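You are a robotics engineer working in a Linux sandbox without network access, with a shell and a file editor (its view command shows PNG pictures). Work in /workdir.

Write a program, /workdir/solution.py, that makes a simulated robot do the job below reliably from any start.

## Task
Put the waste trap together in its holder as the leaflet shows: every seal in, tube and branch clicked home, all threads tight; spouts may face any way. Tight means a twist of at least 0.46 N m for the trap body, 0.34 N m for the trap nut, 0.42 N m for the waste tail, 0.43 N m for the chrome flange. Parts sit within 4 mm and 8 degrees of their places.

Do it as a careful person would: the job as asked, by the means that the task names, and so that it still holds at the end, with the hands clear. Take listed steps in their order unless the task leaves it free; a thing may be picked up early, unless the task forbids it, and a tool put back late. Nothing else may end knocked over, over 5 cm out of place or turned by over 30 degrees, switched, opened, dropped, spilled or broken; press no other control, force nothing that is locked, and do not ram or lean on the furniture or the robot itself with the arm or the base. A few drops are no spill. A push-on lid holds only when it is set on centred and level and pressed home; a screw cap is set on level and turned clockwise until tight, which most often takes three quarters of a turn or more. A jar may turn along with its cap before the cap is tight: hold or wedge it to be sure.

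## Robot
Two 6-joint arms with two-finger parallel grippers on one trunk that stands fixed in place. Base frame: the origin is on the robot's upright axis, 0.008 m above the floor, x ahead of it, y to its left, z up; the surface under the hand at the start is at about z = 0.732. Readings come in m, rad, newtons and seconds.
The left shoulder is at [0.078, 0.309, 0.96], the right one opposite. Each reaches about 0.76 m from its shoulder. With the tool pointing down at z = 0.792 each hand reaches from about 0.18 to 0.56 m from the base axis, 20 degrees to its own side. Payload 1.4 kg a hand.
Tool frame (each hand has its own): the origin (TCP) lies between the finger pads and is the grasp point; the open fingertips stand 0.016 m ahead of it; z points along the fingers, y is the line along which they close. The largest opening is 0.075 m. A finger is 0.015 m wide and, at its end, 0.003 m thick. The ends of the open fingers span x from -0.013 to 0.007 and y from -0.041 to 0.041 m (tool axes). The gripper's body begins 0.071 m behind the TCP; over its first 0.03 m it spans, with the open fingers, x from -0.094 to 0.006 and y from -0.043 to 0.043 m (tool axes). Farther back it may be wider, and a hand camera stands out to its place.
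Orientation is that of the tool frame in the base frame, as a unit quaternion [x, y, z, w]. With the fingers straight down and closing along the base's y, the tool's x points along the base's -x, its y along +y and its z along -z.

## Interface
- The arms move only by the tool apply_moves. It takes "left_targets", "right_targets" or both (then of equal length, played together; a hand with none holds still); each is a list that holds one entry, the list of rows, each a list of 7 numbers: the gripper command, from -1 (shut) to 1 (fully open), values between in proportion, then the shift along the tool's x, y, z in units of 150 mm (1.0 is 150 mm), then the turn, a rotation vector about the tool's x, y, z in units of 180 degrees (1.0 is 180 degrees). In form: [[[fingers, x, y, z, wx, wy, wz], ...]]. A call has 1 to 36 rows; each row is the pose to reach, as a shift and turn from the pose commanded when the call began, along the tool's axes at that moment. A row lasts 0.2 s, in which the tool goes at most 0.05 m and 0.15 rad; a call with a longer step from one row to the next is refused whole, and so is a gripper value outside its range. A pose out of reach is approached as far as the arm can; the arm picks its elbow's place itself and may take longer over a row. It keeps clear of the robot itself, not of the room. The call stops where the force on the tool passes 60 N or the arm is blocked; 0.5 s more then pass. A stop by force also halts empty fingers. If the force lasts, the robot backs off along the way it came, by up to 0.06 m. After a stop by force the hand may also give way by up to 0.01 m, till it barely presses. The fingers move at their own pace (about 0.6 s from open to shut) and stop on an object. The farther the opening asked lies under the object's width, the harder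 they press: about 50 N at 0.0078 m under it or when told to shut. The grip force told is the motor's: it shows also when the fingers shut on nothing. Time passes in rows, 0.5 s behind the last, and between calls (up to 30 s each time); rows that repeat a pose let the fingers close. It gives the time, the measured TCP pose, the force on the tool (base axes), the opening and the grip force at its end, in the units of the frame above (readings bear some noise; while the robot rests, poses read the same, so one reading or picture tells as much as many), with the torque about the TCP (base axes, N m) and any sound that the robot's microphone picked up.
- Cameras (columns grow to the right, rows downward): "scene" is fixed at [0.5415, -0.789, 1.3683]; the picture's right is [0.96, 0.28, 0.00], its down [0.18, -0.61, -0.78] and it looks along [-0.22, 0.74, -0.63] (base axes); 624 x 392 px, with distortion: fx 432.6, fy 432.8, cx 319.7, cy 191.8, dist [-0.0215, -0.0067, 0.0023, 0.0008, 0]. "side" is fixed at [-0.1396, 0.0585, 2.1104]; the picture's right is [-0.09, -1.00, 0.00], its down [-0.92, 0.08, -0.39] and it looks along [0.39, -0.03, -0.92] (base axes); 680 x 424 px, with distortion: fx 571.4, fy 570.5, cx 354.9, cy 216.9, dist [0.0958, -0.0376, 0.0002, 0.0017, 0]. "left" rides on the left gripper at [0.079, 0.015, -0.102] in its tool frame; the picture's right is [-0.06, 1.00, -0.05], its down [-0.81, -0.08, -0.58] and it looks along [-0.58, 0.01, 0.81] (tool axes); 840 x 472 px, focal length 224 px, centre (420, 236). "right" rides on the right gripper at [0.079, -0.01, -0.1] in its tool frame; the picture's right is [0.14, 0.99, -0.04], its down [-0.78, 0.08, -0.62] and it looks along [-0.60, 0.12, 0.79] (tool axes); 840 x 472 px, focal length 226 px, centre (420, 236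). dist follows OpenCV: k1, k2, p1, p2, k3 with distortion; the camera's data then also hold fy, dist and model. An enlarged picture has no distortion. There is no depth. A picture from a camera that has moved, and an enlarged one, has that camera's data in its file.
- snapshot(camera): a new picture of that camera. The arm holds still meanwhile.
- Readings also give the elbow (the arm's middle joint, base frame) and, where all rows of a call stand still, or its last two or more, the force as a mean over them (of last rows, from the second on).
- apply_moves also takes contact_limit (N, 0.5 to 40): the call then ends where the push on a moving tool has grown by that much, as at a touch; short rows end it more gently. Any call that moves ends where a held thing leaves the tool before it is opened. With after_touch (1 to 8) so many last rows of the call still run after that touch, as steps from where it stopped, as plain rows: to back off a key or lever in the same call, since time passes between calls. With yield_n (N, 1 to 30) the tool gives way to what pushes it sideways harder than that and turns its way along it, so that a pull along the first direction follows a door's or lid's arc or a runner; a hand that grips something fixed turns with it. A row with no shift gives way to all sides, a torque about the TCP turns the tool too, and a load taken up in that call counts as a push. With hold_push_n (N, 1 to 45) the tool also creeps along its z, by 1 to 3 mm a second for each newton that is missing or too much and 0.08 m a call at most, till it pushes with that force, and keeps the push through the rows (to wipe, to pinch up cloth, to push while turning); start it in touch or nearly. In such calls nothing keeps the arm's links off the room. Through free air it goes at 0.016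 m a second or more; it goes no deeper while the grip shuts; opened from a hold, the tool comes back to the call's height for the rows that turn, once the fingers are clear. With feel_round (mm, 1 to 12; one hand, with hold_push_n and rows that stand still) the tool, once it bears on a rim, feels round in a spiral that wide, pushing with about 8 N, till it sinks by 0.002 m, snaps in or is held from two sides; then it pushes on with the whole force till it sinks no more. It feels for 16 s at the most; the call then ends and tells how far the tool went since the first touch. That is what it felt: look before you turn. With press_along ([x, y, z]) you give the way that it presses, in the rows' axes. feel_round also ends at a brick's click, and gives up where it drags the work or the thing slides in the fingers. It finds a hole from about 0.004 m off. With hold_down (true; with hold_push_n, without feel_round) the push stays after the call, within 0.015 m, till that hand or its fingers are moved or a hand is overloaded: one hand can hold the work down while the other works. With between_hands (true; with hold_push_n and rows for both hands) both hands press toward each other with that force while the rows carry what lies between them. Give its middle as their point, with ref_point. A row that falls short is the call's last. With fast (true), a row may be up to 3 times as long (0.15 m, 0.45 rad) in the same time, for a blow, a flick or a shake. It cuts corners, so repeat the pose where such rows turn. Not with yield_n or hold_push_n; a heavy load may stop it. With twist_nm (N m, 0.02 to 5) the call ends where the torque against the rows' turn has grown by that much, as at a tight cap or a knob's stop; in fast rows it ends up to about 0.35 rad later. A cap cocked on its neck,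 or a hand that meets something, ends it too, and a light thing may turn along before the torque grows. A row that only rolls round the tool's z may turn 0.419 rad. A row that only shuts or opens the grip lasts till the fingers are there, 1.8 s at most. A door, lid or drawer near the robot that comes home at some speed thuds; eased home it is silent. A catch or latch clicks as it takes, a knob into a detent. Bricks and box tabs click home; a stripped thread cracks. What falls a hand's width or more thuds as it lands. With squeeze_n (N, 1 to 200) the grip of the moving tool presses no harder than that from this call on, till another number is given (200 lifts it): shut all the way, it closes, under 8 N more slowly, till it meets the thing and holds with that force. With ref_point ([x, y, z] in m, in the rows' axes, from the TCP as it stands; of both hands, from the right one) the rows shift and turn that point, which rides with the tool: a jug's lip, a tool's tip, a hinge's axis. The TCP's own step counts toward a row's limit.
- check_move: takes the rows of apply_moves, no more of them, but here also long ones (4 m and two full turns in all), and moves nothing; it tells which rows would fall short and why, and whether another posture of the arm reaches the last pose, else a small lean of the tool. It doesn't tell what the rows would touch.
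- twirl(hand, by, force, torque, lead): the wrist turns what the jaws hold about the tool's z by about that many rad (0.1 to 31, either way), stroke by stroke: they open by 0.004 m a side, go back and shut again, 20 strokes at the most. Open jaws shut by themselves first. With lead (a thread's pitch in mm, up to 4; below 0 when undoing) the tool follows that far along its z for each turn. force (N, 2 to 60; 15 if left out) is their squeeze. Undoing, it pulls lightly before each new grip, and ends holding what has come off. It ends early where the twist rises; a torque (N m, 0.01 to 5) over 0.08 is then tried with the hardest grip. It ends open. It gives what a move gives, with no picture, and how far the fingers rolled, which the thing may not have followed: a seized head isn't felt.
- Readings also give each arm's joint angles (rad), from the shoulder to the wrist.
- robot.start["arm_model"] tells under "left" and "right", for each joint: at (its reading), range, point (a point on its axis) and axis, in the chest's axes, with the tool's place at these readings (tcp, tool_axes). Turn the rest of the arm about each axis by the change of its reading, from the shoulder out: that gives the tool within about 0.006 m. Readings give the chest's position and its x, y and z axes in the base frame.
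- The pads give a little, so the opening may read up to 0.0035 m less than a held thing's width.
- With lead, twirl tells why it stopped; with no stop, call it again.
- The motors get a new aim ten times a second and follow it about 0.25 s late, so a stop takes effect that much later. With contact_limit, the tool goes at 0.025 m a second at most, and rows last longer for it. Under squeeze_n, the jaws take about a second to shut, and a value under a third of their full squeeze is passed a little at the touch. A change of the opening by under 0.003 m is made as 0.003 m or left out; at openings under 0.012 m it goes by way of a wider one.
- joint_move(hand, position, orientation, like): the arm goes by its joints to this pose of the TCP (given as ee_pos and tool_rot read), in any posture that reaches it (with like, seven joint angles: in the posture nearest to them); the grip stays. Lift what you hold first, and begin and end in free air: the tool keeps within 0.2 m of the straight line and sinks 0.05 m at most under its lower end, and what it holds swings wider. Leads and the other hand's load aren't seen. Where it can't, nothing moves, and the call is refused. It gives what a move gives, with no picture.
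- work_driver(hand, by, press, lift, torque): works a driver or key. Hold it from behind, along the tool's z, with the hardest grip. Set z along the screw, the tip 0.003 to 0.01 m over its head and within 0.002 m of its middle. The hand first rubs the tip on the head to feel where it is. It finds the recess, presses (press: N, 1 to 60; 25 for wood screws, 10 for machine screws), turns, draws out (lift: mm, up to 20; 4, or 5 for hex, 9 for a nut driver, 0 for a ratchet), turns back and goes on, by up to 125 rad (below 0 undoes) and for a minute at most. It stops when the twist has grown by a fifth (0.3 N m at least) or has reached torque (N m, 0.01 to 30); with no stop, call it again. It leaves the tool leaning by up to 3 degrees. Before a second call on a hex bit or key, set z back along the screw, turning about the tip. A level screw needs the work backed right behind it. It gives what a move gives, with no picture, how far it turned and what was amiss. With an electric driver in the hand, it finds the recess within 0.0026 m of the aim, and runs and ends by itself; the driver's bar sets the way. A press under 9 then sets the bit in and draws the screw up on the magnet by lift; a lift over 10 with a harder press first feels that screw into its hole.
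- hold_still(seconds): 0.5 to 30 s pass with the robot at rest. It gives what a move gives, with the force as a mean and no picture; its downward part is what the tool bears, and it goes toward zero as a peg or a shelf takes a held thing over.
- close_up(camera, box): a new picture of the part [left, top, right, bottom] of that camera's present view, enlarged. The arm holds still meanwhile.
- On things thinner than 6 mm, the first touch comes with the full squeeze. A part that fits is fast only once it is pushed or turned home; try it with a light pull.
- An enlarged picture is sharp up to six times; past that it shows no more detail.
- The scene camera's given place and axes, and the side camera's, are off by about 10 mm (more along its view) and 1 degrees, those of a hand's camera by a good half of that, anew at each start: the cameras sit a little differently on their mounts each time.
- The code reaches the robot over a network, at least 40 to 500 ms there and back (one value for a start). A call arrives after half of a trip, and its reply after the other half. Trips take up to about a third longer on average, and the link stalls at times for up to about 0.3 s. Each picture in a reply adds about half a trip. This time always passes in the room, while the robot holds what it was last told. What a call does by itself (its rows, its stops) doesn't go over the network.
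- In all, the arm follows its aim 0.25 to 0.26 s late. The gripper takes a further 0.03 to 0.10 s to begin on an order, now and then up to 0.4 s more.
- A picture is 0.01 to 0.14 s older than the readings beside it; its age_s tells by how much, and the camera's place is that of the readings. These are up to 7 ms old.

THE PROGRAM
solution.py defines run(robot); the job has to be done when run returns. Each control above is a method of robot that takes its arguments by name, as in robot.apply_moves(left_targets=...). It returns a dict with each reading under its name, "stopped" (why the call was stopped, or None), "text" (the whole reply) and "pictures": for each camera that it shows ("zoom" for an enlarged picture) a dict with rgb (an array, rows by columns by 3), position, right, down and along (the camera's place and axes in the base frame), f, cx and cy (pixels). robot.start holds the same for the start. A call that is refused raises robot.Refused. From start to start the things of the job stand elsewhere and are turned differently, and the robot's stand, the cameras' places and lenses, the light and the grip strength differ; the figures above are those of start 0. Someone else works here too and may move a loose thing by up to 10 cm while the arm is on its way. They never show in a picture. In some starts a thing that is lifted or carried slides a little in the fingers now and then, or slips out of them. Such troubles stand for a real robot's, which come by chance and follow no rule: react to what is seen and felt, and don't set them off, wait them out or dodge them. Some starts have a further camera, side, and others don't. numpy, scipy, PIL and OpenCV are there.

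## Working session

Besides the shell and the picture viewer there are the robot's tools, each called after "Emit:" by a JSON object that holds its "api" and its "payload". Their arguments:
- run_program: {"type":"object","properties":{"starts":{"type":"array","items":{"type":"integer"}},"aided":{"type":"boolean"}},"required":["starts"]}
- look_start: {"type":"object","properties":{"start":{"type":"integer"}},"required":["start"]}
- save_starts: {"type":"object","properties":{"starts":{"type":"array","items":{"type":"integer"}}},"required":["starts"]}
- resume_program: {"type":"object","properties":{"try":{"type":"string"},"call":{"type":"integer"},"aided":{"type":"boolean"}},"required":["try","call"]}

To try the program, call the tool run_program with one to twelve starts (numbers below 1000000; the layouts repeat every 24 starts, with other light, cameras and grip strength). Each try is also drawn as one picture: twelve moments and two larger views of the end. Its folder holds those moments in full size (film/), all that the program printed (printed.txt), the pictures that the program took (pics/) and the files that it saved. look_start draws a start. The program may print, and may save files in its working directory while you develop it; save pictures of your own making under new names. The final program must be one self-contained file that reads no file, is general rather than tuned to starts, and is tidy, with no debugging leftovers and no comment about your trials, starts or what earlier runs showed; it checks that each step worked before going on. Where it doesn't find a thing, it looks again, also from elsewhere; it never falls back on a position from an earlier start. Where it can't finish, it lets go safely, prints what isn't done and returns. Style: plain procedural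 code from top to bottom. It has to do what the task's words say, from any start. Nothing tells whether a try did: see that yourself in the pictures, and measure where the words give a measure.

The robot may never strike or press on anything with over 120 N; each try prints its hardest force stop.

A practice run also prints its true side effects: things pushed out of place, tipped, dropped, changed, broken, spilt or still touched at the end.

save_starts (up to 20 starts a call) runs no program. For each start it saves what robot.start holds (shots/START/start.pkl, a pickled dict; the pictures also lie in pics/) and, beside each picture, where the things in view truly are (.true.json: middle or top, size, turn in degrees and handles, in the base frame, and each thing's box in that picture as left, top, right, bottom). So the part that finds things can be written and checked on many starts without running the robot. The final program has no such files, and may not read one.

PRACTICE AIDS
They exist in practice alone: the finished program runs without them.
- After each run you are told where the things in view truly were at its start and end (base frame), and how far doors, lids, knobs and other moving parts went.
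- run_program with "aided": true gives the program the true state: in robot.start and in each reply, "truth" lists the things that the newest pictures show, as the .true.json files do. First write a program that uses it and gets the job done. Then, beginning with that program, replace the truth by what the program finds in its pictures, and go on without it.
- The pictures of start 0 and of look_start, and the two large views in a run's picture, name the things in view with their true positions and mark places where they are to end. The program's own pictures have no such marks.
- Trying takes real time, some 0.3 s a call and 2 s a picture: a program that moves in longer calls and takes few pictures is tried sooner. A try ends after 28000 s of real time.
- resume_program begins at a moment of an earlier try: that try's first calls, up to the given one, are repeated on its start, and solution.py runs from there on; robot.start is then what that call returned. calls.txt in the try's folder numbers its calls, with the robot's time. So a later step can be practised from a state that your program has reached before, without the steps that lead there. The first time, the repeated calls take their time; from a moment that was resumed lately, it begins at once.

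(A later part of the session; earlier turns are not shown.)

Emit:
{"api": "run_program", "payload": {"starts": [260,261,262,263,264,265,266,267,268,269]}}

```text
start 260: the program ran to its end; ended at 1077 s after 589 calls; force stops 0; side effects: none; picture: runs/086_start260/film.png
truly, at the start (base frame, m): black cup seal middle [0.374, 0.252, 0.764], turned -78.0 degrees; red pipe seal middle [0.447, 0.368, 0.764], turned 130.0 degrees; yellow slip ring middle [0.446, -0.097, 0.764], turned -80.0 degrees; blue washer middle [0.561, -0.164, 0.764], turned -67.0 degrees; overflow collar middle [0.731, -0.073, 0.758], turned -149.0 degrees; orange sink seal middle [0.354, 0.35, 0.765], turned -78.0 degrees; basin stopper middle [0.27, 0.48, 0.767], turned -142.0 degrees; trap body middle [0.462, 0.026, 0.786], turned -44.0 degrees; dip tube middle [0.55, 0.083, 0.77], turned 103.0 degrees; trap nut middle [0.389, 0.014, 0.766], turned 10.0 degrees; hose branch middle [0.526, 0.493, 0.782], turned -145.0 degrees; waste tail middle [0.399, -0.156, 0.775], turned -48.0 degrees; chrome flange middle [0.471, 0.271, 0.768], turned 33.0 degrees; green work board middle [0.485, 0.148, 0.756], turned -78.0 degrees; trap cup middle [0.526, 0.156, 0.78], turned -78.0 degrees
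truly, at the end (base frame, m): black cup seal middle [0.527, 0.156, 0.792], turned -42.0 degrees; red pipe seal middle [0.527, 0.156, 0.861], turned 159.0 degrees; yellow slip ring middle [0.527, 0.156, 0.866], turned -127.0 degrees; blue washer middle [0.526, 0.156, 0.928], turned -42.0 degrees; overflow collar middle [0.517, 0.156, 0.958], turned 178.0 degrees; orange sink seal middle [0.526, 0.156, 0.971], turned -36.0 degrees; basin stopper middle [0.527, 0.156, 0.986], turned 128.0 degrees; trap body middle [0.517, 0.163, 0.826], turned 144.0 degrees; dip tube middle [0.527, 0.156, 0.867], turned 171.0 degrees; trap nut middle [0.527, 0.156, 0.86], turned -148.0 degrees; hose branch middle [0.515, 0.157, 0.914], turned 176.0 degrees; waste tail middle [0.526, 0.156, 0.951], turned 152.0 degrees; chrome flange middle [0.526, 0.156, 0.968], turned -176.0 degrees; numbered head middle [0.483, 0.741, 0.852], turned -78.0 degrees; tamper guard middle [0.483, 0.741, 0.851], turned -78.0 degrees
Mishap: the blue washer does not sit in its place.
The trap is put together.

start 261: the program ran to its end; ended at 988 s after 523 calls; force stops 0; side effects: none; picture: runs/086_start261/film.png
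truly, at the start (base frame, m): black cup seal middle [0.404, 0.233, 0.762], turned -104.0 degrees; red pipe seal middle [0.407, -0.122, 0.763], turned 85.0 degrees; yellow slip ring middle [0.498, 0.337, 0.762], turned -97.0 degrees; blue washer middle [0.504, -0.21, 0.762], turned -74.0 degrees; overflow collar middle [0.618, -0.237, 0.762], turned 4.0 degrees; orange sink seal middle [0.398, 0.335, 0.763], turned 83.0 degrees; basin stopper middle [0.624, 0.271, 0.766], turned -114.0 degrees; trap body middle [0.507, -0.087, 0.785], turned 4.0 degrees; dip tube middle [0.527, 0.461, 0.768], turned -168.0 degrees; trap nut middle [0.352, -0.013, 0.764], turned 54.0 degrees; hose branch middle [0.349, 0.406, 0.78], turned 114.0 degrees; waste tail middle [0.391, 0.1, 0.773], turned 57.0 degrees; chrome flange middle [0.368, -0.196, 0.766], turned 121.0 degrees; green work board middle [0.49, 0.111, 0.755], turned -89.0 degrees; trap cup middle [0.533, 0.112, 0.778], turned -89.0 degrees
truly, at the end (base frame, m): black cup seal middle [0.533, 0.112, 0.79], turned -66.0 degrees; red pipe seal middle [0.533, 0.112, 0.86], turned 127.0 degrees; yellow slip ring middle [0.533, 0.112, 0.865], turned 150.0 degrees; blue washer middle [0.534, 0.112, 0.927], turned -2.0 degrees; overflow collar middle [0.54, 0.119, 0.957], turned 45.0 degrees; orange sink seal middle [0.533, 0.112, 0.97], turned -17.0 degrees; basin stopper middle [0.533, 0.111, 0.985], turned -133.0 degrees; trap body middle [0.522, 0.109, 0.825], turned -167.0 degrees; dip tube middle [0.533, 0.112, 0.865], turned 103.0 degrees; trap nut middle [0.533, 0.112, 0.859], turned -113.0 degrees; hose branch middle [0.532, 0.123, 0.913], turned 95.0 degrees; waste tail middle [0.533, 0.112, 0.95], turned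 -124.0 degrees; chrome flange middle [0.533, 0.112, 0.967], turned -33.0 degrees
The trap is put together.

start 262: the program ran to its end; ended at 1530 s after 823 calls; force stops 0; side effects: none; picture: runs/086_start262/film.png
truly, at the start (base frame, m): black cup seal middle [0.346, 0.178, 0.765], turned -59.0 degrees; red pipe seal middle [0.432, 0.29, 0.765], turned -57.0 degrees; yellow slip ring middle [0.386, -0.174, 0.765], turned 81.0 degrees; blue washer middle [0.334, 0.276, 0.765], turned 107.0 degrees; overflow collar middle [0.58, 0.125, 0.765], turned 94.0 degrees; orange sink seal middle [0.494, -0.252, 0.766], turned -75.0 degrees; basin stopper middle [0.574, 0.199, 0.769], turned 120.0 degrees; trap body middle [0.495, -0.155, 0.787], turned 19.0 degrees; dip tube middle [0.524, 0.276, 0.771], turned -40.0 degrees; trap nut middle [0.338, 0.062, 0.767], turned 57.0 degrees; hose branch middle [0.564, 0.403, 0.783], turned 29.0 degrees; waste tail middle [0.441, 0.376, 0.776], turned -67.0 degrees; chrome flange middle [0.444, -0.058, 0.769], turned -25.0 degrees; green work board middle [0.449, 0.064, 0.757], turned -84.0 degrees; trap cup middle [0.492, 0.068, 0.781], turned -84.0 degrees
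truly, at the end (base frame, m): black cup seal middle [0.492, 0.068, 0.793], turned -22.0 degrees; red pipe seal middle [0.491, 0.068, 0.863], turned -45.0 degrees; yellow slip ring middle [0.492, 0.068, 0.867], turned 58.0 degrees; blue washer middle [0.492, 0.068, 0.929], turned 142.0 degrees; overflow collar middle [0.489, 0.078, 0.959], turned 105.0 degrees; orange sink seal middle [0.492, 0.068, 0.972], turned 21.0 degrees; basin stopper middle [0.492, 0.068, 0.987], turned 101.0 degrees; trap body middle [0.48, 0.068, 0.827], turned -180.0 degrees; dip tube middle [0.492, 0.068, 0.868], turned -132.0 degrees; trap nut middle [0.492, 0.068, 0.861], turned -133.0 degrees; hose branch middle [0.503, 0.065, 0.915], turned -14.0 degrees; waste tail middle [0.492, 0.068, 0.952], turned 72.0 degrees; chrome flange middle [0.492, 0.068, 0.969], turned 161.0 degrees; numbered head middle [0.501, 0.655, 0.853], turned -84.0 degrees; tamper guard middle [0.501, 0.655, 0.852], turned -84.0 degrees
Mishap: the yellow slip ring would not start on the dip tube.
Mishap: the trap nut does not get tight.
Mishap: the waste tail slipped out of the fingers.
Mishap: the overflow collar cannot be gripped as planned.
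The trap is put together.

start 263: the program ran to its end; ended at 1201 s after 643 calls; force stops 0; side effects: none; picture: runs/086_start263/film.png
truly, at the start (base frame, m): black cup seal middle [0.423, 0.195, 0.761], turned 79.0 degrees; red pipe seal middle [0.408, -0.158, 0.761], turned 66.0 degrees; yellow slip ring middle [0.529, 0.288, 0.761], turned -75.0 degrees; blue washer middle [0.437, 0.293, 0.761], turned 71.0 degrees; overflow collar middle [0.572, -0.292, 0.761], turned 163.0 degrees; orange sink seal middle [0.496, -0.256, 0.762], turned -120.0 degrees; basin stopper middle [0.552, 0.155, 0.765], turned 52.0 degrees; trap body middle [0.381, 0.023, 0.783], turned 130.0 degrees; dip tube middle [0.366, 0.42, 0.767], turned -21.0 degrees; trap nut middle [0.436, -0.058, 0.763], turned 142.0 degrees; hose branch middle [0.553, -0.015, 0.779], turned 0.0 degrees; waste tail middle [0.655, 0.207, 0.772], turned -99.0 degrees; chrome flange middle [0.349, -0.284, 0.765], turned -35.0 degrees; green work board middle [0.507, 0.065, 0.753], turned -94.0 degrees; trap cup middle [0.55, 0.062, 0.777], turned -94.0 degrees
truly, at the end (base frame, m): black cup seal middle [0.55, 0.062, 0.789], turned 126.0 degrees; red pipe seal middle [0.55, 0.062, 0.858], turned 123.0 degrees; yellow slip ring middle [0.55, 0.061, 0.863], turned 168.0 degrees; blue washer middle [0.55, 0.062, 0.925], turned -16.0 degrees; overflow collar middle [0.543, 0.056, 0.955], turned -141.0 degrees; orange sink seal middle [0.55, 0.062, 0.968], turned -50.0 degrees; basin stopper middle [0.55, 0.062, 0.983], turned 45.0 degrees; trap body middle [0.557, 0.053, 0.823], turned -48.0 degrees; dip tube middle [0.55, 0.062, 0.864], turned 42.0 degrees; trap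 nut middle [0.55, 0.062, 0.857], turned -24.0 degrees; hose branch middle [0.561, 0.06, 0.911], turned -7.0 degrees; waste tail middle [0.55, 0.062, 0.948], turned 54.0 degrees; chrome flange middle [0.55, 0.062, 0.965], turned 173.0 degrees
Mishap: the grasp missed the red pipe seal.
The trap is put together.

start 264: the program ran to its end; ended at 1174 s after 623 calls; force stops 0; side effects: none; picture: runs/086_start264/film.png
truly, at the start (base frame, m): black cup seal middle [0.354, 0.116, 0.753], turned -95.0 degrees; red pipe seal middle [0.469, 0.196, 0.753], turned -106.0 degrees; yellow slip ring middle [0.291, -0.232, 0.753], turned -82.0 degrees; blue washer middle [0.368, -0.338, 0.753], turned 91.0 degrees; overflow collar middle [0.471, -0.38, 0.753], turned -71.0 degrees; orange sink seal middle [0.379, 0.215, 0.754], turned -108.0 degrees; basin stopper middle [0.462, 0.126, 0.757], turned 157.0 degrees; trap body middle [0.453, -0.124, 0.775], turned -47.0 degrees; dip tube middle [0.563, 0.231, 0.759], turned -6.0 degrees; trap nut middle [0.309, -0.168, 0.755], turned -14.0 degrees; hose branch middle [0.526, 0.086, 0.771], turned -9.0 degrees; waste tail middle [0.463, 0.345, 0.764], turned -130.0 degrees; chrome flange middle [0.352, -0.079, 0.757], turned 10.0 degrees; trap cup middle [0.459, -0.029, 0.769], turned -101.0 degrees; green work board middle [0.417, -0.021, 0.745], turned -101.0 degrees; numbered head middle [0.643, 0.528, 0.841], turned -101.0 degrees
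truly, at the end (base frame, m): black cup seal middle [0.46, -0.03, 0.781], turned -136.0 degrees; red pipe seal middle [0.459, -0.03, 0.851], turned -83.0 degrees; yellow slip ring middle [0.46, -0.03, 0.855], turned -152.0 degrees; blue washer middle [0.46, -0.03, 0.917], turned -163.0 degrees; overflow collar middle [0.469, -0.027, 0.947], turned 14.0 degrees; orange sink seal middle [0.46, -0.03, 0.96], turned -95.0 degrees; basin stopper middle [0.46, -0.03, 0.975], turned 147.0 degrees; trap body middle [0.45, -0.024, 0.815], turned 152.0 degrees; dip tube middle [0.46, -0.03, 0.856], turned 102.0 degrees; trap nut middle [0.46, -0.03, 0.849], turned 152.0 degrees; hose branch middle [0.471, -0.034, 0.903], turned -21.0 degrees; waste tail middle [0.46, -0.03, 0.94], turned -30.0 degrees; chrome flange middle [0.46, -0.03, 0.957], turned 178.0 degrees
Mishap: the grasp missed the red pipe seal.
Mishap: the grasp missed the red pipe seal.
Mishap: the grasp missed the orange sink seal.
Mishap: the grasp missed the orange sink seal.
The trap is put together.

start 265: the program ran to its end; ended at 1159 s after 658 calls; force stops 0; side effects: none; picture: runs/086_start265/film.png
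truly, at the start (base frame, m): black cup seal middle [0.468, 0.067, 0.757], turned -88.0 degrees; red pipe seal middle [0.575, 0.152, 0.757], turned -90.0 degrees; yellow slip ring middle [0.414, -0.285, 0.757], turned 69.0 degrees; blue washer middle [0.499, -0.391, 0.757], turned 95.0 degrees; overflow collar middle [0.577, -0.43, 0.757], turned -177.0 degrees; orange sink seal middle [0.478, 0.164, 0.758], turned -114.0 degrees; basin stopper middle [0.664, 0.26, 0.761], turned -2.0 degrees; trap body middle [0.398, 0.0, 0.779], turned 30.0 degrees; dip tube middle [0.725, 0.091, 0.763], turned 67.0 degrees; trap nut middle [0.577, -0.224, 0.759], turned -39.0 degrees; hose branch middle [0.406, -0.149, 0.775], turned -70.0 degrees; waste tail middle [0.546, 0.283, 0.768], turned -39.0 degrees; chrome flange middle [0.342, -0.351, 0.761], turned -30.0 degrees; green work board middle [0.535, -0.071, 0.749], turned -98.0 degrees; trap cup middle [0.577, -0.078, 0.773], turned -98.0 degrees
truly, at the end (base frame, m): black cup seal middle [0.577, -0.077, 0.785], turned -155.0 degrees; red pipe seal middle [0.577, -0.077, 0.855], turned 169.0 degrees; yellow slip ring middle [0.577, -0.078, 0.859], turned 14.0 degrees; blue washer middle [0.577, -0.077, 0.921], turned -177.0 degrees; overflow collar middle [0.569, -0.084, 0.951], turned -136.0 degrees; orange sink seal middle [0.576, -0.077, 0.964], turned -168.0 degrees; basin stopper middle [0.576, -0.077, 0.98], turned -37.0 degrees; trap body middle [0.565, -0.078, 0.819], turned -176.0 degrees; dip tube middle [0.577, -0.077, 0.86], turned 83.0 degrees; trap nut middle [0.577, -0.077, 0.853], turned 154.0 degrees; hose branch middle [0.578, -0.089, 0.907], turned -83.0 degrees; waste tail middle [0.577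, -0.077, 0.944], turned 95.0 degrees; chrome flange middle [0.577, -0.077, 0.961], turned -155.0 degrees
The trap is put together.

start 266: the program ran to its end; ended at 1120 s after 613 calls; force stops 0; side effects: none; picture: runs/086_start266/film.png
truly, at the start (base frame, m): black cup seal middle [0.288, 0.15, 0.752], turned -68.0 degrees; red pipe seal middle [0.37, -0.192, 0.754], turned -82.0 degrees; yellow slip ring middle [0.361, 0.271, 0.752], turned 104.0 degrees; blue washer middle [0.484, -0.259, 0.752], turned 115.0 degrees; overflow collar middle [0.554, 0.019, 0.752], turned 3.0 degrees; orange sink seal middle [0.271, 0.249, 0.753], turned -65.0 degrees; basin stopper middle [0.346, 0.323, 0.756], turned 172.0 degrees; trap body middle [0.444, -0.068, 0.775], turned 38.0 degrees; dip tube middle [0.421, 0.227, 0.758], turned -75.0 degrees; trap nut middle [0.486, -0.149, 0.754], turned 29.0 degrees; hose branch middle [0.483, 0.36, 0.77], turned -131.0 degrees; waste tail middle [0.36, 0.169, 0.763], turned -79.0 degrees; chrome flange middle [0.284, 0.056, 0.756], turned 3.0 degrees; trap cup middle [0.447, 0.058, 0.768], turned -77.0 degrees; green work board middle [0.405, 0.049, 0.745], turned -77.0 degrees; leaflet middle [0.695, 0.073, 0.864], turned -78.0 degrees
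truly, at the end (base frame, m): black cup seal middle [0.447, 0.057, 0.78], turned -49.0 degrees; red pipe seal middle [0.447, 0.057, 0.85], turned -54.0 degrees; yellow slip ring middle [0.448, 0.058, 0.854], turned 99.0 degrees; blue washer middle [0.447, 0.057, 0.916], turned -152.0 degrees; overflow collar middle [0.454, 0.05, 0.946], turned -49.0 degrees; orange sink seal middle [0.447, 0.057, 0.959], turned -22.0 degrees; basin stopper middle [0.447, 0.057, 0.974], turned 159.0 degrees; trap body middle [0.436, 0.057, 0.815], turned -176.0 degrees; dip tube middle [0.447, 0.057, 0.855], turned -24.0 degrees; trap nut middle [0.447, 0.057, 0.848], turned -132.0 degrees; hose branch middle [0.435, 0.058, 0.902], turned 179.0 degrees; waste tail middle [0.447, 0.058, 0.939], turned 81.0 degrees; chrome flange middle [0.447, 0.058, 0.956], turned -158.0 degrees; numbered head middle [0.393, 0.642, 0.841], turned -77.0 degrees; tamper guard middle [0.393, 0.642, 0.839], turned -77.0 degrees; scrap tray middle [0.464, 0.528, 0.742], turned -88.0 degrees
Mishap: the grasp missed the red pipe seal.
The trap is put together.

start 267: the program ran to its end; ended at 1198 s after 710 calls; force stops 0; side effects: none; picture: runs/086_start267/film.png
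truly, at the start (base frame, m): black cup seal middle [0.461, 0.211, 0.77], turned -91.0 degrees; red pipe seal middle [0.414, -0.141, 0.77], turned 76.0 degrees; yellow slip ring middle [0.574, 0.294, 0.77], turned 53.0 degrees; blue washer middle [0.48, 0.309, 0.77], turned -126.0 degrees; overflow collar middle [0.611, -0.23, 0.77], turned -174.0 degrees; orange sink seal middle [0.493, -0.242, 0.771], turned -115.0 degrees; basin stopper middle [0.507, 0.401, 0.774], turned 60.0 degrees; trap body middle [0.502, -0.088, 0.792], turned -98.0 degrees; dip tube middle [0.673, 0.227, 0.776], turned -114.0 degrees; trap nut middle [0.354, -0.252, 0.772], turned 63.0 degrees; hose branch middle [0.648, 0.365, 0.788], turned 107.0 degrees; waste tail middle [0.638, 0.161, 0.781], turned 11.0 degrees; chrome flange middle [0.449, 0.038, 0.774], turned -177.0 degrees; green work board middle [0.533, 0.075, 0.762], turned -99.0 degrees; trap cup middle [0.575, 0.068, 0.786], turned -99.0 degrees
truly, at the end (base frame, m): black cup seal middle [0.576, 0.068, 0.798], turned -53.0 degrees; red pipe seal middle [0.575, 0.068, 0.868], turned 146.0 degrees; yellow slip ring middle [0.576, 0.067, 0.872], turned -41.0 degrees; blue washer middle [0.576, 0.068, 0.934], turned 155.0 degrees; overflow collar middle [0.566, 0.068, 0.964], turned 175.0 degrees; orange sink seal middle [0.576, 0.068, 0.977], turned -72.0 degrees; basin stopper middle [0.575, 0.068, 0.992], turned 24.0 degrees; trap body middle [0.576, 0.079, 0.832], turned 87.0 degrees; dip tube middle [0.576, 0.068, 0.873], turned 49.0 degrees; trap nut middle [0.576, 0.068, 0.866], turned -94.0 degrees; hose branch middle [0.576, 0.08, 0.92], turned 87.0 degrees; waste tail middle [0.575, 0.068, 0.957], turned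 -155.0 degrees; chrome flange middle [0.575, 0.068, 0.974], turned 4.0 degrees
Mishap: the yellow slip ring would not start on the dip tube.
The trap is put together.

start 268: the program ran to its end; ended at 1203 s after 691 calls; force stops 0; side effects: none; picture: runs/086_start268/film.png
truly, at the start (base frame, m): black cup seal middle [0.418, 0.21, 0.754], turned 74.0 degrees; red pipe seal middle [0.363, -0.143, 0.755], turned 95.0 degrees; yellow slip ring middle [0.522, 0.296, 0.754], turned 52.0 degrees; blue washer middle [0.449, -0.245, 0.754], turned 96.0 degrees; overflow collar middle [0.609, -0.015, 0.754], turned 17.0 degrees; orange sink seal middle [0.433, 0.307, 0.755], turned -89.0 degrees; basin stopper middle [0.597, 0.401, 0.758], turned -108.0 degrees; trap body middle [0.514, -0.063, 0.777], turned 128.0 degrees; dip tube middle [0.609, 0.172, 0.76], turned 142.0 degrees; trap nut middle [0.38, 0.025, 0.756], turned -103.0 degrees; hose branch middle [0.542, 0.21, 0.772], turned -110.0 degrees; waste tail middle [0.361, -0.246, 0.765], turned -175.0 degrees; chrome flange middle [0.377, 0.354, 0.758], turned -160.0 degrees; green work board middle [0.484, 0.073, 0.747], turned -98.0 degrees; trap cup middle [0.526, 0.067, 0.77], turned -98.0 degrees
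truly, at the end (base frame, m): black cup seal middle [0.526, 0.067, 0.782], turned 134.0 degrees; red pipe seal middle [0.526, 0.067, 0.852], turned 164.0 degrees; yellow slip ring middle [0.526, 0.067, 0.857], turned 94.0 degrees; blue washer middle [0.527, 0.066, 0.919], turned -144.0 degrees; overflow collar middle [0.536, 0.064, 0.949], turned -15.0 degrees; orange sink seal middle [0.527, 0.066, 0.962], turned 163.0 degrees; basin stopper middle [0.527, 0.066, 0.977], turned -142.0 degrees; trap body middle [0.535, 0.059, 0.817], turned -39.0 degrees; dip tube middle [0.526, 0.067, 0.858], turned -156.0 degrees; trap nut middle [0.526, 0.067, 0.851], turned 88.0 degrees; hose branch middle [0.52, 0.057, 0.905], turned -126.0 degrees; waste tail middle [0.526, 0.067, 0.942], turned 25.0 degrees; chrome flange middle [0.526, 0.067, 0.959], turned -21.0 degrees
Mishap: the grasp missed the black cup seal.
Mishap: the grasp missed the dip tube.
Mishap: the grasp missed the dip tube.
The trap is put together.

start 269: the program ran to its end; ended at 1369 s after 840 calls; force stops 0; side effects: none; picture: runs/086_start269/film.png
truly, at the start (base frame, m): black cup seal middle [0.415, 0.2, 0.752], turned -81.0 degrees; red pipe seal middle [0.463, -0.154, 0.753], turned 94.0 degrees; yellow slip ring middle [0.5, 0.311, 0.752], turned 96.0 degrees; blue washer middle [0.573, -0.23, 0.752], turned 94.0 degrees; overflow collar middle [0.678, -0.193, 0.752], turned 26.0 degrees; orange sink seal middle [0.402, 0.298, 0.753], turned 104.0 degrees; basin stopper middle [0.586, 0.441, 0.756], turned -57.0 degrees; trap body middle [0.572, -0.06, 0.775], turned 152.0 degrees; dip tube middle [0.587, 0.313, 0.758], turned -154.0 degrees; trap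 nut middle [0.43, 0.067, 0.754], turned 21.0 degrees; hose branch middle [0.493, 0.431, 0.77], turned -127.0 degrees; waste tail middle [0.647, 0.245, 0.763], turned -48.0 degrees; chrome flange middle [0.435, -0.22, 0.756], turned 139.0 degrees; green work board middle [0.521, 0.086, 0.745], turned -83.0 degrees; trap cup middle [0.563, 0.091, 0.768], turned -83.0 degrees
truly, at the end (base frame, m): black cup seal middle [0.563, 0.09, 0.78], turned -36.0 degrees; red pipe seal middle [0.563, 0.091, 0.85], turned 147.0 degrees; yellow slip ring middle [0.564, 0.09, 0.855], turned 132.0 degrees; blue washer middle [0.563, 0.089, 0.917], turned -169.0 degrees; overflow collar middle [0.573, 0.09, 0.947], turned -3.0 degrees; orange sink seal middle [0.563, 0.091, 0.96], turned 141.0 degrees; basin stopper middle [0.563, 0.09, 0.974], turned -93.0 degrees; trap body middle [0.572, 0.083, 0.815], turned -42.0 degrees; dip tube middle [0.563, 0.09, 0.856], turned -141.0 degrees; trap nut middle [0.563, 0.09, 0.849], turned -160.0 degrees; hose branch middle [0.552, 0.088, 0.903], turned -170.0 degrees; waste tail middle [0.563, 0.09, 0.94], turned 102.0 degrees; chrome flange middle [0.563, 0.09, 0.957], turned -15.0 degrees; numbered head middle [0.565, 0.678, 0.841], turned -83.0 degrees; tamper guard middle [0.565, 0.678, 0.839], turned -83.0 degrees
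Mishap: the trap body would not start on the trap cup.
Mishap: the yellow slip ring would not start on the dip tube.
Mishap: the grasp missed the blue washer.
The trap is put together.
```

```bash
cd /workdir && cmp solution.py runs/086_start269/solution.py && echo "same as tested"; grep -nE "DBG|pickle|open\(|truth|imwrite|imread|\blog\(" solution.py | grep -v "np.log"; sed -n 1,22p solution.py
```

```text
same as tested
"""Put the waste trap together in its holder.

Both hand cameras first survey the board; the same pictures calibrate the arms. Then each part, in the leaflet's order,
is measured from near by, picked up, lined up with the trap by sight, and hooked, clicked or screwed home.
"""
import re

import cv2
import numpy as np
from scipy import ndimage
from scipy.optimize import linear_sum_assignment
from scipy.spatial.transform import Rotation

MM = 0.001
DEG = np.pi / 180
UP = np.array([0.0, 0.0, 1.0])
HANDS = ("left", "right")
SIDE = {"left": 1, "right": -1}
FULL_GAP = 0.075
PINCH = np.array([0.0, 0.0, 0.008])  # the spot between the pads through which a held part's axis runs

# Arm: swing, shoulder, elbow, wrist pitch, wrist yaw, roll (the same signs for both arms).
```

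View /workdir/runs/086_start262/film.png

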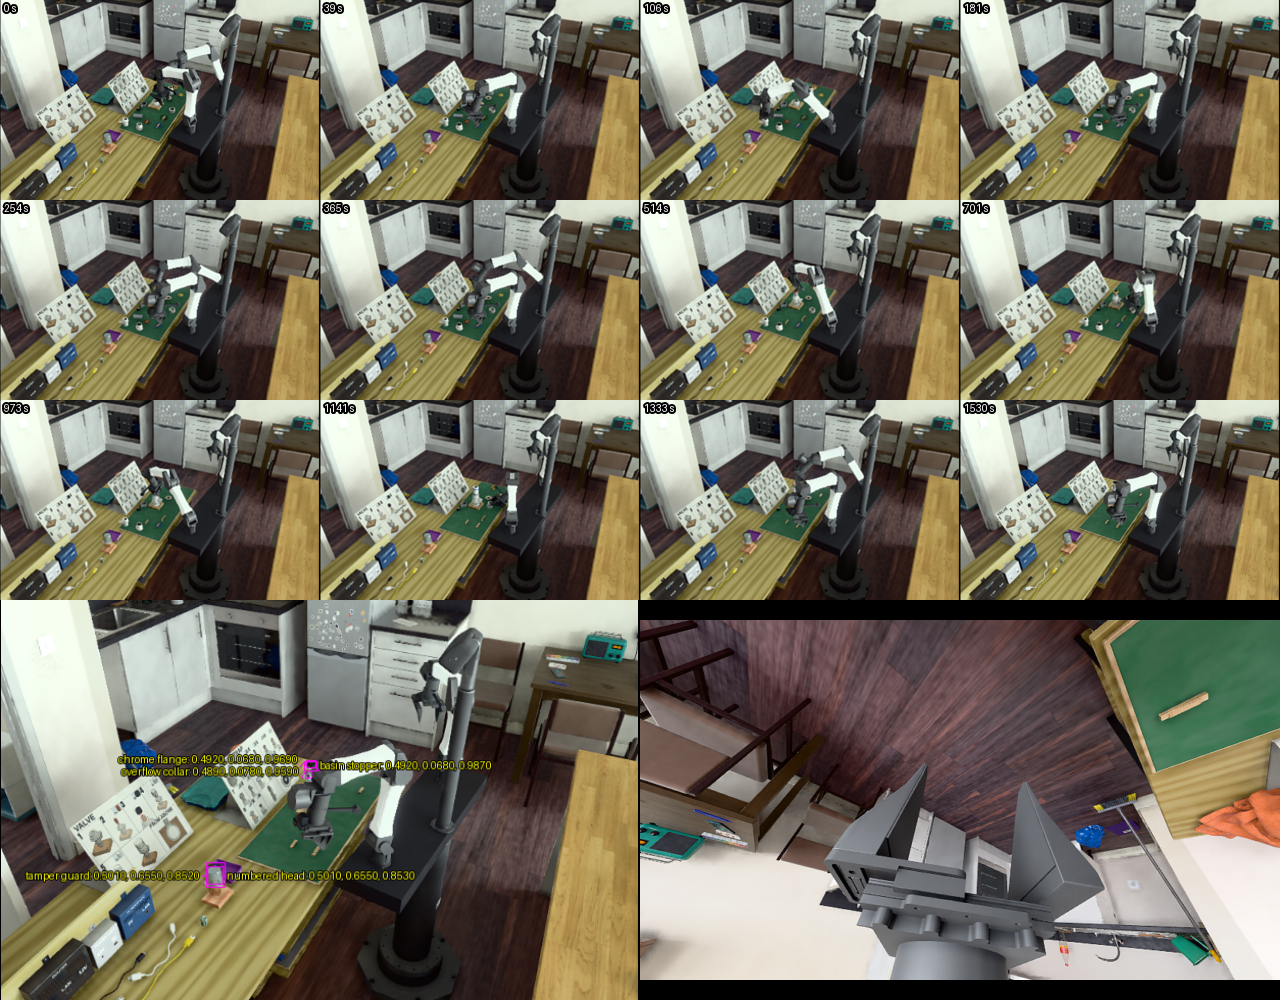

